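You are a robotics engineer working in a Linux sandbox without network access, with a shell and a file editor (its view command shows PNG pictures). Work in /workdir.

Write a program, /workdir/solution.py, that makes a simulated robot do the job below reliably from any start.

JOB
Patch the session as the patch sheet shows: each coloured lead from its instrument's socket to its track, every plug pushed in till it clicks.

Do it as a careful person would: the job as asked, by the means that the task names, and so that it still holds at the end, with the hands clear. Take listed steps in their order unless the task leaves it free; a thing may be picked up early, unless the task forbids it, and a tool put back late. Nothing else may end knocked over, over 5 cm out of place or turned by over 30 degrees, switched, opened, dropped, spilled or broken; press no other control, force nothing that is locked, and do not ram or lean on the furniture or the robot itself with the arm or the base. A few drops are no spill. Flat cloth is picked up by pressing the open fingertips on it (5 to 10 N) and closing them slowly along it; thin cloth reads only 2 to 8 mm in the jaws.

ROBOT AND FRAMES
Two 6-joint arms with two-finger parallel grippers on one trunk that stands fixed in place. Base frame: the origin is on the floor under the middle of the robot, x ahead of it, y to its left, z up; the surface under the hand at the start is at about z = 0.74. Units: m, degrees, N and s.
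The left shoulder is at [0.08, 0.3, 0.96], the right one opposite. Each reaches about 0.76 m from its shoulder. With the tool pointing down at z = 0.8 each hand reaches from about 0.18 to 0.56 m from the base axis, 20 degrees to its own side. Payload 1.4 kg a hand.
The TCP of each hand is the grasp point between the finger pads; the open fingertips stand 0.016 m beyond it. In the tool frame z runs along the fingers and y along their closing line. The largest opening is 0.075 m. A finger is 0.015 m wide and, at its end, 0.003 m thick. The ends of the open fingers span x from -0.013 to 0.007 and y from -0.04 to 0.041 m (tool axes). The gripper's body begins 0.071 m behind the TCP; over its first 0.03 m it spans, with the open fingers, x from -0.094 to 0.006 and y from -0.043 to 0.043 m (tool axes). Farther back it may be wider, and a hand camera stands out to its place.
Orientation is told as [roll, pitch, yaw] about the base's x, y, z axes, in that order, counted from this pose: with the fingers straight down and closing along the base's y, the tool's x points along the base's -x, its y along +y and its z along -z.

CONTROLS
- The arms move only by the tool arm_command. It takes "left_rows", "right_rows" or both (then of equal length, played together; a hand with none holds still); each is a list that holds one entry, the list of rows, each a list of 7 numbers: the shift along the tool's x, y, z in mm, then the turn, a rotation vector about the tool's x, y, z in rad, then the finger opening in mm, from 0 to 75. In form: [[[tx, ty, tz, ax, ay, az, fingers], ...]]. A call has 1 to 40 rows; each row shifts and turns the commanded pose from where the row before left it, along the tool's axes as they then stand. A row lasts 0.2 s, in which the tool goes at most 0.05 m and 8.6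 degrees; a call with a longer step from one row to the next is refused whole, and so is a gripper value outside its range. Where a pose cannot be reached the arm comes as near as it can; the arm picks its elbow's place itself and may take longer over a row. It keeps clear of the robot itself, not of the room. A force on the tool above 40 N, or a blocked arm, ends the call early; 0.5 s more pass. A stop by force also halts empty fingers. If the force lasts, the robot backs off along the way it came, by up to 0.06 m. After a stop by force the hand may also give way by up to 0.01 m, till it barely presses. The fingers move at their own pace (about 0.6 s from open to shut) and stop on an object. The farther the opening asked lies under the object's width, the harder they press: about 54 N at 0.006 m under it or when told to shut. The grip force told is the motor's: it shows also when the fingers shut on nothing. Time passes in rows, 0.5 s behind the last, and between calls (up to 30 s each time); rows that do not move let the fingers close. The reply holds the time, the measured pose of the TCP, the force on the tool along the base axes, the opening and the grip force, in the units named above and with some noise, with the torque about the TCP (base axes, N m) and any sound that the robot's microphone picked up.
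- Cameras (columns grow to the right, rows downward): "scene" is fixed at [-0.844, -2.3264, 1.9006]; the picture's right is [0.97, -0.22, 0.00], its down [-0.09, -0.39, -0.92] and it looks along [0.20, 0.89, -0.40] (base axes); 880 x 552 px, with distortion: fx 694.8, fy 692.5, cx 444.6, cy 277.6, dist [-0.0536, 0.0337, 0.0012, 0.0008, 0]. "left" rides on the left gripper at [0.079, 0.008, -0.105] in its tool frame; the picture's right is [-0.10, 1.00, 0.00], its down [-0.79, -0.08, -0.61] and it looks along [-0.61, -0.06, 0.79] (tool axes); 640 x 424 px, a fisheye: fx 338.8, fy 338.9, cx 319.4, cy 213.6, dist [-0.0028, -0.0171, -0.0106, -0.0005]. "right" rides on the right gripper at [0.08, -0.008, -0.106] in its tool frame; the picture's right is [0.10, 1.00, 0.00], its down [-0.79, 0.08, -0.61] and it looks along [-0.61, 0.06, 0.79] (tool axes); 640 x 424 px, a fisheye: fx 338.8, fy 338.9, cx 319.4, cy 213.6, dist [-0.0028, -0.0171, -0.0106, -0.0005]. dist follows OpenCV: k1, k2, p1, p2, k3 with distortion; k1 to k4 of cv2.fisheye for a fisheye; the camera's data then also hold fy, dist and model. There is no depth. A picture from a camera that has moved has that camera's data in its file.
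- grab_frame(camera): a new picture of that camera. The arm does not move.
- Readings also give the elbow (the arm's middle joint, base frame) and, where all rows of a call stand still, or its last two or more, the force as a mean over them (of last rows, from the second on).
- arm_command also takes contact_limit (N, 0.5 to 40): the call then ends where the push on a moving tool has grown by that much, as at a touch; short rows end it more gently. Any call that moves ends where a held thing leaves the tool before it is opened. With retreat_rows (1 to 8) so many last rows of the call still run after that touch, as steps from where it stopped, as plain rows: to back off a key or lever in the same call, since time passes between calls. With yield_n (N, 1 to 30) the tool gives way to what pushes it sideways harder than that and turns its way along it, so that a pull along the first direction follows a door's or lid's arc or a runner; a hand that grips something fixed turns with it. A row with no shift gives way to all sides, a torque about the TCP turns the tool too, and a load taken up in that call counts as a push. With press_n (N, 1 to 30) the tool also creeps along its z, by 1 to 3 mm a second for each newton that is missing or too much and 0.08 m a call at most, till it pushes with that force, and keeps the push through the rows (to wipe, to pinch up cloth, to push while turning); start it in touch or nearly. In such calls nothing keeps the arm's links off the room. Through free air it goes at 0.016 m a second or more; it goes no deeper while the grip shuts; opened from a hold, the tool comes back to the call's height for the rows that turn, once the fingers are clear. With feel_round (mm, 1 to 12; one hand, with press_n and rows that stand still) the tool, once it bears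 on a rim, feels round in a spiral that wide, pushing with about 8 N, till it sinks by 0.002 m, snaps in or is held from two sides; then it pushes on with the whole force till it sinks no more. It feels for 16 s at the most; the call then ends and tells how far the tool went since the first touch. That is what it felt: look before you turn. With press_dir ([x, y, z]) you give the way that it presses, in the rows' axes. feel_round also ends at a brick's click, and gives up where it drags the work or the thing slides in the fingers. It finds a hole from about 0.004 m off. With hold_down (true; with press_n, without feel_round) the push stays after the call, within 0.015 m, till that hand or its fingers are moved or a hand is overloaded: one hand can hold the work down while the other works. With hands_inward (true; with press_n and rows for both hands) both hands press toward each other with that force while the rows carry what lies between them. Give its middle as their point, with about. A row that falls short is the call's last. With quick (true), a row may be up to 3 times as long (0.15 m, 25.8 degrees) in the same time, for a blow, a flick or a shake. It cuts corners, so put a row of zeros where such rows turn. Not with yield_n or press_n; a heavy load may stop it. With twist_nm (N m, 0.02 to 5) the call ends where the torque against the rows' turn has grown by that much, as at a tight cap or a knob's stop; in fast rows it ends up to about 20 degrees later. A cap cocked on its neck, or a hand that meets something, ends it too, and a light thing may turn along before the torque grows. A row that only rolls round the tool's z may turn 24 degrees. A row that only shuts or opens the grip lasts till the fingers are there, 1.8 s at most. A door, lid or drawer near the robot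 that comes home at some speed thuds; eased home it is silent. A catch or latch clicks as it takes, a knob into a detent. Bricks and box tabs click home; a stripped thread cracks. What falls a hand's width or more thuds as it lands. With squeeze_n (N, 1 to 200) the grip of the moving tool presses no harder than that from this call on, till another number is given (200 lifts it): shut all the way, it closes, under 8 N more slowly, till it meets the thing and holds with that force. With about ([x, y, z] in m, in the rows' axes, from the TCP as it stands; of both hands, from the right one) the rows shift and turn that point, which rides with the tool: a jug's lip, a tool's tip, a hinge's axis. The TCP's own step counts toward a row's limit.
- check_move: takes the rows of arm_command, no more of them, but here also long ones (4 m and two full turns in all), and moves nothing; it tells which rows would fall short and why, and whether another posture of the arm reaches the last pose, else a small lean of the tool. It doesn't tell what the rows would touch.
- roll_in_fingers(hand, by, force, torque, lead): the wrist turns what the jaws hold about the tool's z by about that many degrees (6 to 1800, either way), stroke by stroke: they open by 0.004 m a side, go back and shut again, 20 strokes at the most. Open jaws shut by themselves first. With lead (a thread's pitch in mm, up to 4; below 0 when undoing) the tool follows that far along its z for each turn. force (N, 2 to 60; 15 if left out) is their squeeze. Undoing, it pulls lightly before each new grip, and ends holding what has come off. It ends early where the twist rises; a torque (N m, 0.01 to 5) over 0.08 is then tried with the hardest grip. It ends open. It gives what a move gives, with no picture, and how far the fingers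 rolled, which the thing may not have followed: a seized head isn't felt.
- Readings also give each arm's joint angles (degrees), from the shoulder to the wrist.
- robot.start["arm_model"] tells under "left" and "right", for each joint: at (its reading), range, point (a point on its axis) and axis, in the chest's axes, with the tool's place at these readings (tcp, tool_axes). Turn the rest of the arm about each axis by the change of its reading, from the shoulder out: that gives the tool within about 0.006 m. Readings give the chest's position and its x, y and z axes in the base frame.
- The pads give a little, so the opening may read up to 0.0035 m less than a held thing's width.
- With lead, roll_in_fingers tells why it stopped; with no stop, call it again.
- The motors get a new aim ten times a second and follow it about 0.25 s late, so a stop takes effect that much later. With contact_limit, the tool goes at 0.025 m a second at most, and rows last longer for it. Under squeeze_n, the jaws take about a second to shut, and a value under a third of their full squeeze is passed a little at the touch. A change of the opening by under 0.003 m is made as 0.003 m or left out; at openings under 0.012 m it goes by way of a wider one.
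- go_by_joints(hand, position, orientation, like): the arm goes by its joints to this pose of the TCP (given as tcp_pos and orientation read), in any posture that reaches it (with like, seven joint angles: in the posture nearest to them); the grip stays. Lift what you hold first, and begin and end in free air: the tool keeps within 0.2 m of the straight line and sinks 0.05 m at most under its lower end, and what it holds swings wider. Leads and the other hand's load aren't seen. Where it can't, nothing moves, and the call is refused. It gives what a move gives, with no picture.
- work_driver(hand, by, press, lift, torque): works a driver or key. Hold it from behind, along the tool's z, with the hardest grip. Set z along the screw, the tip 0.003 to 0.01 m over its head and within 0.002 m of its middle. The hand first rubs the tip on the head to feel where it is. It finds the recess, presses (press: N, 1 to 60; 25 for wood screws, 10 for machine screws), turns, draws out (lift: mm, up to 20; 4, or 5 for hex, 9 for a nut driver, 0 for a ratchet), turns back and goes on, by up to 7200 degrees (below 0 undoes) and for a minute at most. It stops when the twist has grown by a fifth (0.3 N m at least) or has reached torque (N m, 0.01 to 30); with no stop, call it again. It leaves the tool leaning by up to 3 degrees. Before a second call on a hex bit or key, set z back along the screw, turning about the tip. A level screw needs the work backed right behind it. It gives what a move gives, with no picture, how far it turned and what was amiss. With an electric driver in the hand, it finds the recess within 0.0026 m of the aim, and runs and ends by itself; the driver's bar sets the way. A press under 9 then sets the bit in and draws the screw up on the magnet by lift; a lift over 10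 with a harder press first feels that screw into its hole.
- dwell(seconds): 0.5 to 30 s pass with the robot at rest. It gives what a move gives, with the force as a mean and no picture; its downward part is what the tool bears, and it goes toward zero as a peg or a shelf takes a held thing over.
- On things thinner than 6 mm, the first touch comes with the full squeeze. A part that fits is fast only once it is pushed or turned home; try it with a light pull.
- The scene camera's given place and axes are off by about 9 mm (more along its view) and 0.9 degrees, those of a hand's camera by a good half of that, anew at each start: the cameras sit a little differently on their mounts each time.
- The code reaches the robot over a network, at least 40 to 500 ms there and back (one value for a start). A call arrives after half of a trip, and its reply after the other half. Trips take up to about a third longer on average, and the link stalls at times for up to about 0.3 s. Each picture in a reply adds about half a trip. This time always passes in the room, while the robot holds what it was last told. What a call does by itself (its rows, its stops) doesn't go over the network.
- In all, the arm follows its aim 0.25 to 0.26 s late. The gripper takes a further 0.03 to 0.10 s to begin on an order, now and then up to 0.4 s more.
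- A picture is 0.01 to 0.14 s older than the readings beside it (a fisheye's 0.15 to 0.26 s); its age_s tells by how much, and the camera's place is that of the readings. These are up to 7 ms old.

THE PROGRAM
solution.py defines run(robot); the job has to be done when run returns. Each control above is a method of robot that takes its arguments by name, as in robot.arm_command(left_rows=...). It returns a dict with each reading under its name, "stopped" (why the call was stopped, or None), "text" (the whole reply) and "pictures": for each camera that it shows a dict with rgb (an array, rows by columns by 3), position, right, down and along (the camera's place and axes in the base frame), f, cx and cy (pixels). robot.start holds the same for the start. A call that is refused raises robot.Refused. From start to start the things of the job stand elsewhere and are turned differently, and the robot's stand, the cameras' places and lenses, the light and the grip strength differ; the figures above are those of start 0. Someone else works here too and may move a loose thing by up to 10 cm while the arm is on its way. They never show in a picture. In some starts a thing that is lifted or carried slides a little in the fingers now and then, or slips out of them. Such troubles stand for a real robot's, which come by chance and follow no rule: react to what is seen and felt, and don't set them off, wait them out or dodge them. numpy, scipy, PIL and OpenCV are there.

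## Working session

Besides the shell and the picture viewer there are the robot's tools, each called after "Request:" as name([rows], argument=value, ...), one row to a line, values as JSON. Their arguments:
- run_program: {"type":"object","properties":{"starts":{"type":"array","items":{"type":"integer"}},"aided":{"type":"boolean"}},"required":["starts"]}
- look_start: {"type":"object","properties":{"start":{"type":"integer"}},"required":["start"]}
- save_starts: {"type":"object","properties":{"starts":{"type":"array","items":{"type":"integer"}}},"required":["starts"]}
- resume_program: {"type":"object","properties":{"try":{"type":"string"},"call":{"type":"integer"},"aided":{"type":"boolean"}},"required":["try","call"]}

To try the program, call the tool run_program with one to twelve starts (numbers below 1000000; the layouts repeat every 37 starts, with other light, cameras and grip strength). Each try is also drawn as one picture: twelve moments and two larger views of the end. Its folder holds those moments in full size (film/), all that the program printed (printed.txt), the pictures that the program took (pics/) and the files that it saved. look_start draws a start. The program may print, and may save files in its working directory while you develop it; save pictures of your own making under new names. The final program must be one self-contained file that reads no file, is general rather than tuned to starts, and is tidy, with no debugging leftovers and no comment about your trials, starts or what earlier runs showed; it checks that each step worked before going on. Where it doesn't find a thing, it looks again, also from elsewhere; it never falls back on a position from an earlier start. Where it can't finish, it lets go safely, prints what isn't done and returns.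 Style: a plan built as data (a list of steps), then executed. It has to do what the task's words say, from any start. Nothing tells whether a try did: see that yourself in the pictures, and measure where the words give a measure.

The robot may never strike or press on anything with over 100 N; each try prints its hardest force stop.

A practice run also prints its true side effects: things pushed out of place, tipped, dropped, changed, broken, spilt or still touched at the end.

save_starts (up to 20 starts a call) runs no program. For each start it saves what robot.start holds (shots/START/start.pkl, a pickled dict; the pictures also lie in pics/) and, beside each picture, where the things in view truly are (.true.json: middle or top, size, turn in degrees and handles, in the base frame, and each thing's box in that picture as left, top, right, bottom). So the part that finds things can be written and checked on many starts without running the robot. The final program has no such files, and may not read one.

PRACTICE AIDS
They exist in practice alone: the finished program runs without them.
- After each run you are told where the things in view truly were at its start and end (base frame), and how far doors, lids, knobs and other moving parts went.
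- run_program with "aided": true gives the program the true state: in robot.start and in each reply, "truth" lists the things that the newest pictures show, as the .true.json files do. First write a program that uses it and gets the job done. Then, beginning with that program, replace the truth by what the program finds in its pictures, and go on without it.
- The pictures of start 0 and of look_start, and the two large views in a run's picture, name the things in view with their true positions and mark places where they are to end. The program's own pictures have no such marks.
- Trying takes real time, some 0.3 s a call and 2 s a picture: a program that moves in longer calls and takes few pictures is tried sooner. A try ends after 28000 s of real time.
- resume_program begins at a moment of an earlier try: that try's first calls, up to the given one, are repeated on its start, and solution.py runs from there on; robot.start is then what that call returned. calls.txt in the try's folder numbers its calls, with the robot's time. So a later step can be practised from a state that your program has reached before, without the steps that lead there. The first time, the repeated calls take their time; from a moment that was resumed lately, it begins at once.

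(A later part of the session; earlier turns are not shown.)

```bash
cd /workdir && cat src/70_patcher.py src/80_plan.py
```

```text
# ---------------------------------------------------------------- patching

@dataclass(frozen=True)
class Step:
    """A plug of one colour is to go into one socket."""
    colour: str
    socket: int

    def __str__(self):
        return f"{self.colour} plug into {'track' if self.socket >= 8 else 'instrument socket'} {self.socket % 8 + 1}"


@dataclass(frozen=True)
class Way:
    """How a hand can put a plug into a socket: its lean, and its roll about the plug."""
    hand: Hand
    lean: float
    roll: float


def must_lift(plug, partner, goal, lying):
    """Whether a lead has to go through the air, because sliding would drag it far or across a lying one."""
    crossed = any(min(plug, goal) < high and low < max(plug, goal) for low, high in lying)
    return crossed or abs(partner - goal) > 0.25


class Patcher:
    """Carries out the steps."""

    TRIES = 10
    FRONT = -0.013

    def __init__(self, bench):
        self.bench = bench
        self.carrier, self.held = None, None
        self.misses, self.barred = [], None

    def do(self, step, troubled=False):
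        """Tries a step till it is done; tells whether it is."""
        self.misses, self.barred = [], None
        for _ in range(self.TRIES):
            try:
                if self.finish(step) if troubled and self.sticks(step) else self.fetch(step):
                    self.bench.seated[step.socket] = step.colour
                    return True
            except Trouble as trouble:
                print(f"{step}: {trouble}")
                troubled = True
                self.let_go()
                self.bench.check_bay()
        return False

    # Choosing

    def ways(self, socket, leans=(40, 36, 32, 28)):
        bench, ways = self.bench, []
        for hand in (bench.left, bench.right) if SOCKETS[socket, 1] > 0.1 else (bench.right, bench.left):
            for lean in leans:
                for roll in (0, 12, -12, 20, -20):
                    poses = [self.before(socket, roll, depth) @ inv(grip_on(lean)) for depth in (SHAFT, 0.01, self.FRONT)]
                    if all(bench.room(pose, 19) > 0.002 and hand.reaches(pose) for pose in poses):
                        ways.append(Way(hand, lean, roll))
                        break
        return [way for way in ways if way.hand is not self.barred] or ways

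    def before(self, socket, roll, depth):
        return self.bench.mouth(socket) @ frame(euler(roll, 0, 0)) @ shift(depth - TIP)

    def opening_for(self, hand, plug, grip, crowded=False):
        """How wide the fingers may be open to come down on a plug, or None if the hand cannot take it so."""
        pose = plug @ inv(grip)
        if not (hand.reaches(pose) and hand.reaches(shift(z=0.04) @ pose)):
            return None
        others = [] if crowded else self.bench.loose_plugs(but=plug)
        for opening in (22,) if crowded else (34, 28, 22):
            if all(self.bench.room(shift(z=z) @ pose, opening, others) > 0.002 for z in np.arange(0, 0.1, 0.015)):
                return opening
        return None

    def haul(self, colour, plug, goal):
        """How a lead gets to a place along the bay by one plug: the cost, and where its other plug is to land."""
        bench = self.bench
        y = bench.along(plug)
        cost = 0.3 * sum(norm(plug[:3, 3] - miss) < 0.015 for miss in self.misses)
        partners = [other for other in bench.loose[colour] if other is not plug]
        lying = [(bench.along(other),) * 2 for c in TINTS if c != colour for other in bench.loose[c]]
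        if bench.wanted(colour) == 1 or (partners and not must_lift(y, bench.along(partners[0]), goal, lying)):
            return cost + 0.2 * abs(y - goal), None
        side = np.sign((inv(plug) @ partners[0])[1, 3]) if partners else 1
        for extra, sides in ((0.1, (side,)), (0.2, (-side,))):
            lane = free_lane(goal, bench.spans(colour), sides)
            if lane is not None:
                return cost + extra, lane
        return cost + 0.5, goal - 0.045 * np.sign(goal)

    def resting_places(self, step):
        """Poses on the mat before the bay where a plug may be laid, each with its cost."""
        bench, goal = self.bench, SOCKETS[step.socket, 1]
        anchors = [bench.along(plug) for plug in bench.seated_plugs(step.colour)]
        spans = bench.spans(step.colour) + [(y, y) for y in anchors]
        for y in np.arange(-0.26, 0.261, 0.01):
            if all(abs(y - anchor) < 0.17 for anchor in anchors):
                cost = 0.3 * abs(y - goal) + 15 * max(0.04 - room_at(y, spans), 0) + 3 * max(abs(y) - 0.21, 0)
                for yaw in (0, 20, -20, 40, -40, 60, -60, 80, -80):
                    yield cost + 0.0005 * abs(yaw), bench.bay @ placed(self.FRONT - TIP, y, BARREL_RADIUS, yaw)

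    # The steps of a try

    def fetch(self, step):
        """Takes a loose plug to its socket and pushes it in, or else lays it where that can be done next."""
        bench, goal = self.bench, SOCKETS[step.socket, 1]
        views = bench.find(step.colour)
        ways = self.ways(step.socket)
        if not ways:
            raise Trouble("no hand gets at the socket")
        plug = min(bench.loose[step.colour], key=lambda plug: self.haul(step.colour, plug, goal)[0])
        for way in ways:
            opening = self.opening_for(way.hand, plug, grip_on(way.lean))
            if opening:
                break
        else:
            self.rearrange(step, ways, views)
            return False
        lane = self.haul(step.colour, plug, goal)[1]
        print(step, way.hand.side, way.lean, way.roll, "opening", opening, "lane", lane, fmt(plug))  # dbg
        if not self.pick(way.hand, step.colour, plug, grip_on(way.lean), opening, views):
            self.lay_aside(step)
            return False
        self.carry(step.colour, self.before(step.socket, way.roll, self.FRONT), lane)
        return self.insert(step, way, self.FRONT)

    def rearrange(self, step, ways, views):
        """Moves a plug that cannot be taken the right way to where it can."""
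        bench = self.bench
        places = list(self.resting_places(step))
        grips = [grip_on(lean, backward) for backward in (False, True) for lean in (35, 20, 5)]
        for crowded in (False, True):
            options = []
            for plug, hand in itertools.product(bench.loose[step.colour], (bench.right, bench.left)):
                openings = [(grip, self.opening_for(hand, plug, grip, crowded)) for grip in grips]
                openings = [(grip, opening) for grip, opening in openings if opening]
                for cost, place in places if openings else ():
                    extra, lane = self.haul(step.colour, plug, bench.along(place))
                    stays = [(bench.along(p),) * 2 for p in bench.loose[step.colour] if p is not plug and lane is None]
                    extra += 15 * max(0.04 - room_at(bench.along(place), stays), 0)
                    options.append((cost + extra, plug, hand, openings, place, lane))
            for _, plug, hand, openings, place, lane in sorted(options, key=lambda option: option[0]):
                for grip, opening in openings:
                    if (all(hand.reaches(shift(z=z) @ place @ inv(grip)) for z in (0, 0.06))
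                            and any(way.hand.reaches(place @ inv(grip_on(way.lean)), 8) for way in ways)):
                        print(step, "rearrange", hand.side, fmt(plug), "to", fmt(place), "lane", lane)  # dbg
                        self.pick(hand, step.colour, plug, grip, opening, views)
                        return self.lay(step.colour, place, lane)
        raise Trouble("no hand gets at the plug")

    def pick(self, hand, colour, plug, grip, opening, views):
        """Takes a plug by its barrel; tells whether it lay level, so that its pose in the fingers is known well."""
        bench = self.bench
        self.misses.append(plug[:3, 3])
        bench.use(hand).travel(shift(z=0.035) @ plug @ inv(grip), opening)
        exact = bench.examine(hand, colour, plug, views)
        pose = exact @ inv(grip)
        hand.settle(shift(z=0.010) @ pose)
        hand.go(shift(z=-0.0025) @ pose, step=0.005, hold=0)
        hand.must(hand.tremble(hand.joints_for(shift(z=-0.0015) @ pose), 0.7, 6), hold=1)
        hand.fingers(0)
        held = inv(hand.pose) @ exact
        print("  picked", hand.width, (held - grip)[:3, 3] * 1000)  # dbg
        if not 0.011 < hand.width < 0.0155:
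            hand.fingers(opening)
            raise Trouble("the fingers did not close on the plug's barrel")
        self.misses.pop()
        self.take_up(hand, held)
        bench.loose[colour] = [other for other in bench.loose[colour] if other is not plug]
        return abs(exact[2, 0]) < 0.05

    def take_up(self, hand, held):
        """Notes a plug's pose in the fingers, which have centred it between them."""
        axis = held[:3, 0] * (1, 0, 1) / norm(held[[0, 2], 0])
        side = np.array([0, np.sign(held[1, 1]), 0])
        self.carrier = hand
        self.held = frame(np.array([axis, side, np.cross(axis, side)]).T, held[:3, 3] * (1, 0, 1))

    def move(self, colour, way, step=0.02):
        """Leads the held plug through some poses and checks that it is still there."""
        hand = self.carrier
        try:
            hand.go(*[pose @ inv(self.held) for pose in way], step=step)
        finally:
            if hand.width < 0.01:
                self.bench.loose[colour].append(hand.pose @ self.held)
                self.carrier = None
        if self.carrier is None:
            raise Trouble("the plug slipped out of the fingers")

    def carry(self, colour, goal, lane=None):
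        """Takes the held plug to a pose; given a lane, the whole lead goes by air and its other plug lands there."""
        bench = self.bench
        start, end = inv(bench.bay) @ self.carrier.pose @ self.held, inv(bench.bay) @ goal
        (x, y, z), (end_x, end_y, end_z) = start[:3, 3], end[:3, 3]
        lifted = shift(z=max(0.034 - z, 0)) @ start
        way = [lifted, shift(min(self.FRONT - TIP - x, 0)) @ lifted]
        if lane is None:
            sense = np.sign(end_y - y)
            places = [apply(inv(bench.bay), plug[:3, 3]) for plug in bench.seated_plugs() + bench.loose_plugs()]
            between = [p for p in places if -0.02 < sense * (p[1] - y) < abs(end_y - y) + 0.01]
            height = max([end_z, lifted[2, 3]] + [p[2] + 0.035 for p in between])
            free = max(min([sense * (p[1] - y) - 0.04 for p in between], default=0.6 * abs(end_y - y)), 0)
            share = free / max(abs(end_y - y), 1e-3)
            turned = heading(start) + share * wrapped(heading(end) - heading(start))
            way.append(placed(way[-1][0, 3] + share * (end_x - way[-1][0, 3]), y + sense * free, height, turned))
        else:
            over = np.mean([y] + [bench.along(plug) for plug in bench.loose[colour]])
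            way = [lifted] + [placed(-0.05, over, up, heading(start) * share, pitch) for up, pitch, share in
                              ((0.13, 0, 1), (0.22, -20, 0.6), (0.32, -40, 0.3), (0.45, -45, 0))]
            touchdown = placed(-0.03, lane, 0, heading(end) / 2)
            way += [touchdown @ placed(ahead, share * (end_y - lane), up, 0, pitch) for ahead, up, pitch, share in
                    ((-0.02, 0.45, -45, 0), (0.05, 0.39, -45, 0), (0.05, 0.32, -45, 0), (0.02, 0.25, -35, 0.2),
                     (-0.02, 0.18, -20, 0.6))]
            height = 0.115
            bench.loose[colour] = [bench.bay @ touchdown @ shift(-TIP, 0, BARREL_RADIUS)]
        way += [shift(z=height - end_z) @ end, end]
        self.move(colour, [bench.bay @ pose for pose in way], 0.02 if lane is None else 0.016)

    def lay(self, colour, place, lane=None):
        hand = self.carrier
        self.carry(colour, shift(z=0.012) @ place, lane)
        self.move(colour, [shift(z=-0.001) @ place], 0.005)
        hand.fingers(24)
        self.carrier = None
        self.bench.loose[colour].append(place)
        hand.go(shift(z=0.04) @ place @ inv(self.held), step=0.015)

    def lay_aside(self, step):
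        """Lays the held plug on the nearest free part of the mat."""
        bench, hand = self.bench, self.carrier
        own = [(bench.along(plug),) * 2 for plug in bench.loose[step.colour]]
        here = bench.along(hand.pose)

        def cost(item):
            y = bench.along(item[1])
            return item[0] + abs(y - here) + 15 * max(0.04 - room_at(y, own), 0)

        for _, place in sorted(self.resting_places(step), key=cost):
            pose = place @ inv(self.held)
            if hand.reaches(pose) and all(bench.room(shift(z=z) @ pose, 24) > 0.002 for z in (0, 0.02, 0.04, 0.06)):
                return self.lay(step.colour, place)
        raise Trouble("there is no room to lay the plug down")

    def mouth_seen(self, hand, socket, loose=False):
        """A socket's pose in a new picture, which also shows whether a loose plug has slid in the fingers."""
        bench = self.bench
        view = bench.picture(hand)
        print("  bay", view.sees_bay, view.bay[:3, 3] * 1000, np.degrees(turn_vector(view.bay[:3, :3])), getattr(view, "marks", 0))  # dbg
        if not view.sees_bay and len(bench.panel.matches(view, inv(view.pose) @ bench.bay, 0.005)[0]) < 3:
            raise Trouble("the bay is not where it was")
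        if loose:
            self.held = self.held @ shift(*slide_of(view, view.tool @ self.held))
        return bench.mouth(socket, view.bay)

    def insert(self, step, way, depth):
        """Pushes the held plug home from some depth while the other hand holds the bay; tells whether it is home."""
        bench, hand = self.bench, way.hand
        mouth = self.mouth_seen(hand, step.socket, depth < 0)
        push = Push(hand, self.held, mouth, way.roll, depth)
        holder = Holder(bench, hand, step.socket, [push.aim(0), push.aim(0, SHAFT - depth), push.aim(14, SHAFT - depth)])
        failure = None
        try:
            if holder.pose is None:
                self.barred = hand
                raise Trouble("the free hand cannot hold the bay")
            holder.press()
            push.mouth, push.held = self.mouth_seen(hand, step.socket, depth < 0), self.held
            if depth < 0:
                push.enter()
            push.drive()
        except Trouble as trouble:
            failure = trouble
        push.ease()
        holder.leave()
        if push.depth > 0.012 or hand.width < 0.01:
            self.carrier = None
            hand.fingers(21)
            pose = hand.pose
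            hand.go(shift(*push.mouth[:3, :3] @ euler(way.roll, 0, 0) @ (-0.012, 0, 0.05)) @ pose, step=0.012)
        else:
            self.move(step.colour, [push.pose(self.FRONT) @ self.held], 0.006)
            self.lay_aside(step)
        was_home = failure is None and depth > SHAFT - 0.002 and push.depth < depth + 0.003
        if not (push.clicked or was_home):
            raise failure or Trouble("the plug did not click")
        return True

    def sticks(self, step):
        """Whether a picture shows a plug in the step's socket already."""
        view = self.bench.overhead(-0.02, SOCKETS[step.socket, 1] + 0.02)
        self.depth = self.bench.depth_in(step.colour, step.socket, view) if view else None
        return self.depth is not None

    def inspect(self, steps):
        """Looks along the bay; gives the steps whose plug is not seen fully home."""
        doubtful = list(steps)
        for y in (0.13, 0.0, -0.13, 0.065, -0.065, 0.19, -0.19):
            near = [step for step in steps if abs(SOCKETS[step.socket, 1] - y) < 0.11]  # dbg
            view = self.bench.overhead(-0.02, y)
            for step in near if view else ():
                if (self.bench.depth_in(step.colour, step.socket, view) or 0) > SHAFT - 0.003 and step in doubtful:
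                    doubtful.remove(step)
        print("inspect", doubtful)  # dbg
        return doubtful

    def finish(self, step):
        """Takes hold anew of a plug that sticks in its socket, and pushes it home."""
        bench = self.bench
        for way in self.ways(step.socket, (50, 45, 40, 36)):
            hand, grip = bench.use(way.hand), grip_on(way.lean) @ shift(z=0.003)
            pose = self.before(step.socket, way.roll, self.depth) @ inv(grip)
            hand.travel(shift(*bench.bay[:3, :3] @ euler(way.roll, 0, 0) @ (-0.005, 0, 0.035)) @ pose, 24)
            plug = self.mouth_seen(hand, step.socket) @ frame(euler(way.roll, 0, 0)) @ shift(self.depth - TIP)
            hand.go(plug @ inv(grip), step=0.008)
            hand.settle(plug @ inv(grip))
            hand.fingers(0)
            if not 0.011 < hand.width < 0.0155:
                hand.fingers(24)
                raise Trouble("the fingers did not close on the plug's barrel")
            self.take_up(hand, inv(hand.pose) @ plug)
            return self.insert(step, way, self.depth)
        raise Trouble("no hand gets at the plug")

    def let_go(self):
        """Puts down whatever is held, as low as can be, and takes both hands away."""
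        if self.carrier is not None:
            hand, self.carrier = self.carrier, None
            plug = inv(self.bench.bay) @ hand.pose @ self.held
            for x in (min(plug[0, 3], self.FRONT - TIP), self.FRONT - TIP):
                way = [self.bench.bay @ placed(x, plug[1, 3], z, heading(plug)) @ inv(self.held) for z in (plug[2, 3], 0.012)]
                if hand.reaches(way[-1]):
                    with contextlib.suppress(Trouble):
                        hand.go(*way, step=0.015)
                    break
            hand.fingers(26)
        for hand in sorted((self.bench.left, self.bench.right), key=lambda hand: -hand.pose[2, 3]):
            with contextlib.suppress(Trouble):
                hand.rest()


# ---------------------------------------------------------------- the plan

def plan_patch(sheet, lying):
    """The steps, lead by lead, in the order that leaves the fingers the most room."""
    def sockets_span(colour):
        return tuple(sorted(SOCKETS[list(sheet[colour]), 1]))

    def burden(colour, done):
        track = SOCKETS[sheet[colour][1], 1]
        waiting = [lying[c] for c in sheet if c != colour and c not in done]
        beside = sum(abs(SOCKETS[sheet[c][0], 1] - track) < 0.03 for c in done)
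        covered = sum(any(room_at(y, [sockets_span(colour)]) < 0.035 for y in span) for span in waiting)
        cost = (0, 1, 100)[beside] + 20 * covered
        if must_lift(*sorted(lying[colour], key=lambda y: abs(y - track)), track, waiting):
            lane = free_lane(track, waiting + [sockets_span(c) for c in done])
            cost += 3 if lane is not None else 15
        return cost

    @functools.lru_cache(maxsize=None)
    def best(done):
        options = [(burden(c, done) + best(done | {c})[0], (c, *best(done | {c})[1])) for c in sheet if c not in done]
        return min(options, key=lambda option: option[0], default=(0, ()))

    return [Step(colour, socket) for colour in best(frozenset())[1] for socket in sheet[colour][::-1]]


def run(robot):
    robot = Spy(robot)  # dbg
    bench = Bench(robot)
    patcher = Patcher(bench)
    undone = None
    try:
        bench.study()
        sheet = read_sheet(bench)
        bench.overview()
        lying = {}
        for colour in sheet:
            if len(bench.loose[colour]) < 2:
                bench.find(colour)
            places = [bench.along(plug) for plug in bench.loose[colour]]
            lying[colour] = (min(places), max(places))
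        plan = plan_patch(sheet, lying)
        print("plan", [(s.colour, s.socket) for s in plan])  # dbg
        undone = list(plan)
        for step in plan:
            if patcher.do(step):
                undone.remove(step)
        patcher.inspect(plan)
    except Trouble as trouble:
        print("Giving up:", trouble)
    finally:  # dbg
        dump(bench)  # dbg
    patcher.let_go()
    if undone is None:
        print("Not done: nothing is patched.")
    for step in undone or ():
        print("Not done:", step)
```

```bash
cd /workdir && cat src/35_shape.py src/40_hand.py src/60_push.py
```

```text
# ---------------------------------------------------------------- room for the hand

# Balls (x, y, z, radius) in the tool's frame that take in the hand, its camera and the wrist.
HAND_BALLS = np.array([(-0.003, 0, 0.005, 0.014), (-0.012, 0, -0.018, 0.024), (-0.024, 0, -0.045, 0.036),
                       *[(x, y, -0.075, 0.03) for x in (-0.015, -0.045, -0.075) for y in (-0.018, 0.018)],
                       (-0.044, 0, -0.12, 0.035), (-0.044, 0, -0.165, 0.035), (-0.10, 0, -0.166, 0.04),
                       (-0.044, 0, -0.235, 0.045), (0.035, 0, -0.12, 0.02), (0.085, 0, -0.11, 0.02)])
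FINGERTIP = np.array([0.003, 0, 0.0145])


@functools.lru_cache(maxsize=None)
def hand_points(opening):
    """Points on the fingers, open by so many millimetres, and on the camera, in the tool's frame."""
    points = list(itertools.product((70, 98), (-22, 22), (-122, -96)))
    for z in range(16, -80, -5):
        front = np.interp(-z, (-16, 36, 45, 52), (-13, -53, -72, -95))
        thickness = np.interp(-z, (-16, 0, 10, 30, 45, 55), (3, 4, 6.5, 13, 20, 24))
        for x in np.linspace(front, 7, int((7 - front) / 5) + 2):
            points += [(x, side * (opening / 2 + out), z) for side in (1, -1) for out in (0, thickness)]
    return np.array(points) / 1000


def gap_to_bay(points, bay):
    half = np.array([BAY_DEPTH / 2, BAY_HALF_WIDTH, BAY_HEIGHT / 2])
    beyond = np.abs(apply(inv(bay), points) - half * (1, 0, 1)) - half
    return norm(np.maximum(beyond, 0), axis=1) + np.minimum(beyond.max(1), 0)


def gap_to_plug(points, plug):
    x, y, z = apply(inv(plug), points).T
    parts = ((-0.018, 0.018, BARREL_RADIUS), (-TAIL, TIP, 0.0032))
    return np.min([np.hypot(np.maximum(np.hypot(y, z) - radius, 0), x - np.clip(x, rear, front))
                   for rear, front, radius in parts], 0)


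def gap_between(balls, others):
    return (norm(balls[:, None, :3] - others[:, :3], axis=2) - balls[:, 3:] - others[:, 3]).min()


def grip_on(lean, backward=False):
    """The pose of a lying plug in the frame of a tool that has it by the barrel, fingertips on the mat."""
    cosine, sine = math.cos(math.radians(lean)), math.sin(math.radians(lean))
    height = max(0.0132 * cosine + 0.0055 * sine, 0.016 * cosine + 0.002 * sine) - BARREL_RADIUS
    return inv(frame(tool_rotation(lean, 180 * backward), (0.003 if backward else -0.009, 0, height)))


def room_at(y, spans):
    """How far a place along the bay is from the nearest of some (low, high) stretches."""
    return min((max(low - y, y - high) for low, high in spans), default=1.0)


def free_lane(y, spans, sides=(1, -1)):
    """The place beside y where a second plug is best laid, or None where there is no room."""
    lanes = [y + side * away for side in sides for away in (0.045, 0.055, 0.065, 0.075)]
    lanes = [lane for lane in lanes if abs(lane) < BAY_HALF_WIDTH and room_at(lane, spans) > 0.025]
    return max(lanes, key=lambda lane: min(room_at(lane, spans), 0.045) - 0.3 * abs(lane - y), default=None)


class Hand:
    """An arm with its gripper and camera. Its poses are in the frame that the bay had at first."""

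    STIFFNESS = np.array([280.0, 320.0, 300.0, 13.3, 13.0, 13.0])
    FLEX = np.array([0.0007] * 3 + [0.003] * 3)
    FLAW_SIZES = np.r_[0.05, 0.05, 0.003, 0.05, [0.005] * 3, [0.011] * 3, 0.01, 0.01, 0.04, 0.04, 0.08]

    def __init__(self, robot, side):
        self.robot, self.side = robot, side
        self.chain = Chain(robot.start["arm_model"][side], np.array(robot.start["chest position"]))
        self.joints = self.chain.home
        self.take(robot.start)
        self.aim, self.opening, self.resting, self.clicks = self.joints, 75.0, False, 0
        self.stand = np.eye(4)
        self.flaws = np.zeros(15)  # of the stand (4), the camera's mount (6) and the joints' zeros (5)
        self.mounts, self.sightings, self.fingertips = [], [], []
        self.mat = None
        self.note_fingers(View(robot.start["pictures"][side]))

    def take(self, reply):
        self.reply, name = reply, self.side + "_"
        self.read = frame(euler(*reply[name + "orientation"]) @ np.diag([-1.0, 1.0, -1.0]), reply[name + "tcp_pos"])
        told = np.radians(np.array(reply[name + "joint angles"])[Chain.JOINTS])
        solved = self.chain.solve(self.read, told)
        self.joints = told if solved is None else solved
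        self.width = reply[name + "grip_width"]
        self.load = np.r_[reply[name + "wrist_force"], reply[name + "torque"]]

    # What the readings truly mean

    def slip(self, joints, flaws):
        """How far the links lie from where the motors are read."""
        pose, axes, points = self.chain.unfold(joints)
        weight = np.cross(pose[:3, 3] - 0.12 * pose[:3, 2] - points, (0, 0, -1.0))
        return np.r_[0, flaws[10:]] + 0.03 * (weight * axes).sum(1)

    def footing(self, flaws):
        return frame(turn([0, 0, flaws[3]]), flaws[:3]) @ self.stand

    def truly(self, joints, flaws=None):
        flaws = self.flaws if flaws is None else flaws
        return self.footing(flaws) @ self.chain.forward(joints + self.slip(joints, flaws))

    def joints_for(self, pose):
        pose = inv(self.footing(self.flaws)) @ pose
        joints = self.chain.solve(pose, self.chain.guess(pose))
        return None if joints is None else joints - self.slip(joints, self.flaws)

    def allows(self, joints, spare=4.0):
        """Whether the joints can stand so, with the hand and its camera clear of the robot's own base."""
        if self.chain.slack(joints) < spare:
            return False
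        tool = self.chain.forward(joints)
        lens, grip = apply(tool, self.told_mount[:3, 3]), tool[:3, 3]
        least = 0.194 + 0.008 * abs(tool[1, 0]) + 0.0005 * (spare - 4)
        return lens[2] > 0.92 or abs(lens[1]) > 0.46 or (lens[0] > least and grip[0] > 0.238)

    def reaches(self, pose, spare=4.0):
        return self.allows(self.joints_for(pose), spare)

    def bearing(self, point):
        """The direction from the shoulder to a point, in degrees."""
        x, y, _ = point - apply(self.footing(self.flaws), self.chain.points[0])
        return math.degrees(math.atan2(y, x))

    def balls(self, joints):
        """Balls that take in the hand and the forearm at some joint angles."""
        points = apply(self.footing(self.flaws), self.chain.unfold(joints + self.slip(joints, self.flaws))[2])
        forearm = np.c_[np.linspace(points[2], points[3], 6), np.full(6, 0.04)]
        return np.vstack([np.c_[apply(self.truly(joints), HAND_BALLS[:, :3]), HAND_BALLS[:, 3]], forearm])

    @property
    def pose(self):
        return self.truly(self.joints)

    @property
    def mount(self):
        return self.told_mount @ twist(self.flaws[4:10])

    def look(self):
        view = View(self.robot.grab_frame(camera=self.side)["pictures"][self.side])
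        self.note_fingers(view)
        self.place(view)
        view.mat = self.mat
        return view

    def view_joints(self, view):
        joints = self.chain.solve(view.read @ inv(self.told_mount), view.joints)
        return view.joints if joints is None else joints

    def place(self, view):
        view.tool = self.truly(self.view_joints(view))
        view.pose = view.tool @ self.mount

    def note_fingers(self, view):
        """Notes where the camera is told to sit, and where it sees the tips of the open fingers."""
        view.joints = self.joints
        if len(self.mounts) < 9:
            self.mounts.append(inv(self.read) @ view.read)
            mean = np.mean(self.mounts, 0)
            self.told_mount = frame(nearest_rotation(mean[:3, :3]), mean[:3, 3])
        if self.width < 0.05:
            return
        light = np.log(view.rgb.max(2).astype(np.float32) + 20)
        u, v = np.meshgrid(*[np.arange(-14.0, 15.0)] * 2)
        for side in (1, -1):
            depth = np.minimum(np.minimum(v, 2.3 + 0.28 * v + side * u), 0.8 * (2.3 + 0.76 * v - side * u))
            wedge = cv2.GaussianBlur(np.clip(0.5 - depth, 0, 1).astype(np.float32), (0, 0), 1.0)
            point = np.array([0.0055, side * (self.width / 2 + 0.0015), 0.0132])
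            guess = view.pixels(apply(inv(self.told_mount), point))
            cut = cv2.getRectSubPix(light, (121, 121), tuple(map(float, guess)))
            best, offset = peak(cv2.matchTemplate(cut, wedge, cv2.TM_CCOEFF_NORMED))
            if best > 0.92:
                self.fingertips.append((point, guess + offset))

    def calibrate(self):
        """Fits the arm's flaws to the pictures of the bay and the fingertips; gives each picture's misfit."""
        views = self.sightings
        joints = [self.view_joints(view) for view in views]
        points, pixels = (np.array([tip[k] for tip in self.fingertips]) for k in (0, 1))

        def misfit(flaws):
            mount = self.told_mount @ twist(flaws[4:10])
            parts = [v.trust @ difference(v.surveyed, self.truly(q, flaws) @ mount) for v, q in zip(views, joints)]
            if len(points):
                parts.append((views[0].pixels(apply(inv(mount), points)) - pixels).ravel() / 0.8)
            return np.r_[np.concatenate(parts), flaws / self.FLAW_SIZES]

        fit = least_squares(misfit, self.flaws, x_scale=self.FLAW_SIZES, loss="soft_l1", f_scale=2.0, max_nfev=25)
        self.flaws = fit.x
        return norm(fit.fun[:6 * len(views)].reshape(-1, 6), axis=1)

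    # Moving

    def rows(self, path):
        """The argument that takes the arm from its aim through a list of joint angles."""
        poses = [self.chain.forward(joints) for joints in [self.aim, *path]]
        moves = [inv(a) @ b for a, b in zip(poses, poses[1:])]
        rows = [[*map(float, m[:3, 3] * 1000), *map(float, turn_vector(m[:3, :3])), self.opening] for m in moves]
        return {self.side + "_rows": [rows]}

    def clears(self, route):
        """Whether the robot would go a route without meeting itself."""
        try:
            return "short by" not in self.robot.check_move(**self.rows(route))["text"]
        except self.robot.Refused:
            return False

    def play(self, route, step=0.035, hold=0):
        """Leads the joints' aims through a list of angles; tells why the arm stopped, if it did."""
        path, last = [], self.aim
        for joints in route:
            change = difference(self.chain.forward(last), self.chain.forward(joints))
            count = int(max(norm(change[:3]) / step, norm(change[3:]) / 0.11, np.abs(joints - last).max() / 0.11)) + 1
            path += list(np.linspace(last, joints, count + 1)[1:])
            last = joints
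        path += [last] * hold
        for first in range(0, len(path), 40):
            try:
                reply = self.robot.arm_command(**self.rows(path[first:first + 40]))
            except self.robot.Refused as refusal:
                return f"refused ({refusal})"
            self.take(reply)
            self.aim, self.resting = path[first:first + 40][-1], False
            self.clicks += any(line.startswith("heard") and "snap" in line for line in reply["text"].splitlines())
            if reply["stopped"] or "out of reach" in reply["text"]:
                self.aim = self.joints
                return reply["stopped"] or "out of reach"
        return None

    def must(self, route, **options):
        stop = self.play(route, **options)
        if stop:
            raise Trouble(f"the {self.side} arm stopped: {stop}")

    def go(self, *poses, opening=None, step=0.035, hold=1):
        """Goes straight from pose to pose; the joints bridge any stretch that is out of reach."""
        if not self.reaches(poses[-1], 1.0):
            raise Trouble(f"the {self.side} arm does not reach that far")
        route, last = [], self.truly(self.aim)
        for pose in poses:
            change = difference(last, pose)
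            count = int(max(norm(change[:3]) / step, norm(change[3:]) / 0.1) * 1.05) + 1
            route += [self.joints_for(displaced(last, change * (k + 1) / count)) for k in range(count)]
            last = pose
        if opening is not None:
            self.opening = float(opening)
        route = [joints for joints in route if self.allows(joints, 1.0)]
        self.must(route, step=step, hold=hold)
        if norm(self.miss()[:3]) > 0.02:
            print("    resync", self.side, self.miss() * 1000)  # dbg
            self.aim = self.joints
            self.must(route[-1:], step=step, hold=hold)

    def travel(self, pose, opening=None, height=0.15):
        """Goes to a pose by a way that lies above the bay and the leads."""
        over = [shift(z=max(height - end[2, 3], 0)) @ end for end in (self.truly(self.aim), pose)]
        self.go(*over, pose, opening=opening)

    def rest(self):
        if not self.resting:
            place = (0.30, 0.46 if self.side == "left" else -0.46, 1.02)
            self.travel(self.footing(self.flaws) @ frame(tool_rotation(20), place))
            self.resting = True

    def fingers(self, opening):
        self.opening = float(opening)
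        self.play([], hold=3)

    def miss(self):
        return difference(self.chain.forward(self.aim), self.read)

    @staticmethod
    def tremble(joints, size=1.0, rows=8):
        """Aims that swing about the joint angles less and less, so that friction lets the arm come to them."""
        swing = np.radians([0.4, 0.4, 0.4, 1.0, 1.0, 1.0]) * size
        return [joints + swing * (1 - k / rows) * (-1) ** k for k in range(rows + 1)]

    def settle(self, pose):
        """Comes to a pose in free air as exactly as the arm can."""
        if not self.reaches(pose, 1.0):
            raise Trouble(f"the {self.side} arm does not reach that far")
        for _ in range(3):
            self.must(self.tremble(self.joints_for(pose), 1.3), step=0.02, hold=1)
            miss = self.miss()
            print("    settle", self.side, miss[:3] * 1000, np.degrees(miss[3:]))  # dbg
            if norm(miss[:3]) < 0.0022 and norm(miss[3:]) < 0.012:
                return
            self.aim = self.joints

    def strained(self):
        """The tool's pose, with the bending of the links under the present load."""
        return self.truly(self.joints + self.FLEX * (self.chain.jacobian(self.joints)[1].T @ self.load))

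    def pressing(self, pose, force, point):
        """The joints' aims that hold the tool at a pose while it presses with a force at a point of the tool."""
        joints = self.joints_for(pose)
        if joints is None:
            raise Trouble(f"the {self.side} arm does not reach that far")
        tool, jacobian = self.chain.jacobian(joints + self.slip(joints, self.flaws))
        force = self.footing(self.flaws)[:3, :3].T @ force
        torques = jacobian.T @ np.r_[force, np.cross(tool[:3, :3] @ point, force)]
        return joints + torques * (1 / self.STIFFNESS + self.FLEX)

    def hardest(self, pose, direction, point):
        """The most force that the tool can press with before the arm would count as blocked."""
        free = self.chain.forward(self.pressing(pose, 0 * direction, point))
        for force in range(28, 0, -1):
            aim = self.pressing(pose, force * direction, point)
            if self.chain.slack(aim) > 3 and norm(difference(free, self.chain.forward(aim))[:3]) < 0.108:
                return force
        return 0


# ---------------------------------------------------------------- pushing a plug home

class Holder:
    """The free hand, which presses the bay down so that it does not slide away from a plug."""

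    FORCE = 21.0

    def __init__(self, bench, pusher, socket, aims):
        self.bench, self.hand = bench, bench.other(pusher)
        self.keep_off = np.vstack([pusher.balls(joints) for joints in aims])
        self.pose, self.way = next(self.places(SOCKETS[socket, 1]), (None, None))
        self.touching = False

    def force(self, newtons):
        return self.hand.pressing(self.pose, np.array([0, 0, -newtons]), FINGERTIP)

    def places(self, y_socket):
        """Poses on the bay's top, with the way to them, that keep off the pusher; the nearest to the socket first."""
        hand, bay = self.hand, self.bench.bay
        side = 1 if hand.side == "left" else -1
        places = [y for y in side * np.linspace(-0.2, 0.2, 21) if side * (y - y_socket) > 0]
        for y, (lean, swing, x) in itertools.product(places, [
                (30, 0, 0.03), (40, 0, 0.03), (50, 0, 0.03), (50, 20, 0.05), (50, 40, 0.06), (65, 30, 0.06),
                (75, 40, 0.06), (75, 55, 0.06)]):
            spot = apply(bay, (x, y, BAY_HEIGHT))
            yaw = hand.bearing(spot) - side * swing
            pose = frame(tool_rotation(lean, yaw), spot) @ shift(*-FINGERTIP)
            way = [shift(*euler(0, 0, yaw) @ (-back, 0, up)) @ pose for back, up in ((0.10, 0.09), (0.01, 0.025))]
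            lens = apply(inv(bay) @ pose, hand.mount[:3, 3])
            if lens[2] < (0.118 if abs(lens[1]) < BAY_HALF_WIDTH + 0.05 else 0.06):
                continue
            route = [hand.joints_for(each) for each in (*way, pose)]
            if all(hand.allows(joints) for joints in route):
                route.append(hand.pressing(pose, np.array([0, 0, -15.0]), FINGERTIP))
                gap = min(gap_between(hand.balls(joints), self.keep_off) for joints in route)
                if gap > 0.012:
                    print("  holder", hand.side, round(y, 2), lean, swing, round(gap, 3))  # dbg
                if gap > 0.012 and hand.clears(route):
                    yield pose, way

    def press(self):
        hand = self.hand
        hand.go(*self.way, opening=0)
        self.touching = True
        hand.go(shift(z=-0.003) @ self.pose, step=0.008, hold=0)
        for newtons in (6, min(self.FORCE, hand.hardest(self.pose, np.array([0, 0, -1.0]), FINGERTIP))):
            hand.must([self.force(newtons), *hand.tremble(self.force(newtons), 0.4, 4)], step=0.02)
            off = difference(self.pose, hand.strained())[:3]
            print("  hold", newtons, off * 1000, hand.load[:3])  # dbg
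            if norm(off) > 0.02:
                raise Trouble("the free hand did not come to rest on the bay")

    def leave(self):
        hand = self.hand
        if self.touching:
            hand.play([self.force(0)], step=0.025)
            hand.go(*self.way[::-1])
            self.touching = False
        if not hand.resting:
            hand.rest()


class Push:
    """A held plug on its way into a socket."""

    CIRCLE = ((1, 0), (1, 1), (0, 1), (-1, 1), (-1, 0), (-1, -1), (0, -1), (0, 0))
    FEELING = ((0, 0), (0, 1.8), (0, -1.8), (1.8, 0), (-1.8, 0))

    def __init__(self, hand, held, mouth, roll, depth):
        self.hand, self.held, self.mouth, self.roll, self.depth = hand, held, mouth, roll, depth
        self.aside, self.pitch, self.force = np.zeros(2), 0.0, 0.0
        self.clicks = hand.clicks

    @property
    def clicked(self):
        return self.hand.clicks > self.clicks and self.depth > 0.02

    def pose(self, depth, pitch=0.0, yaw=0.0):
        tilt = frame(euler(self.roll, self.pitch + pitch, yaw), (0, *self.aside))
        return self.mouth @ tilt @ shift(depth - TIP) @ inv(self.held)

    def aim(self, force, lead=0.0, pitch=0.0, yaw=0.0):
        return self.hand.pressing(self.pose(self.depth + lead, pitch, yaw), self.mouth[:3, 0] * force, self.held[:3, 3])

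    def stroke(self, force, lead, wiggle):
        """Presses along the socket while the plug is rocked a little; gives how far it went in."""
        hand, before, self.force = self.hand, self.depth, force
        route = [self.aim(force, lead, wiggle * pitch, wiggle * yaw) for pitch, yaw in self.CIRCLE if wiggle]
        stop = hand.play(route + hand.tremble(self.aim(force, lead), 0.6, 6), step=0.02, hold=1)
        tip = inv(self.mouth) @ hand.strained() @ self.held @ shift(TIP)
        self.depth = tip[0, 3]
        print("   F%2d p%4.1f" % (force, self.pitch), (tip[:3, 3] * 1000).round(1), np.degrees(turn_vector(tip[:3, :3])).round(1), hand.load[:3].round(), "SNAP" * bool(self.clicked))  # dbg
        if stop and not self.clicked:
            self.force = 0.0
            raise Trouble(f"the push stopped: {stop}")
        if self.depth > 0.008:
            self.pitch += 0.4 * math.degrees(math.asin(tip[2, 0]))
            self.aside[0] += 0.5 * (tip[1, 3] - self.aside[0])
        return self.depth - before

    def enter(self):
        """Feels the tip into the hole."""
        for aside in self.FEELING:
            self.aside, self.depth = np.array(aside) / 1000, -0.004
            self.hand.settle(self.pose(self.depth))
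            for _ in range(4):
                self.stroke(2, 0.004, 0)
                if self.depth > 0.0065:
                    return
            self.ease()
        raise Trouble("the plug does not find its socket")

    def drive(self):
        """Presses harder and harder till the plug clicks."""
        most = self.hand.hardest(self.pose(SHAFT), self.mouth[:3, 0], self.held[:3, 3])
        force, depths = 4.0, []
        for _ in range(36):
            easy = self.depth < 0.014 and force < 7
            gain = self.stroke(force, 0.004 if easy else 0.0015, min(1.0 + 0.2 * len(depths), 2.0))
            depths += [self.depth] * (force >= most)
            stuck = len(depths) > 4 and depths[-1] - depths[-5] < 0.001
            if self.clicked or stuck or self.depth > SHAFT + 0.009:
                return
            if gain < 0.002:
                force = min(force + 3, most)
            if self.depth > 0.014:
                force = max(force, 8.0)

    def ease(self):
        if self.force:
            self.hand.play([self.aim(0), *self.hand.tremble(self.aim(0), 0.6, 4)], step=0.02)
            self.force = 0.0
```

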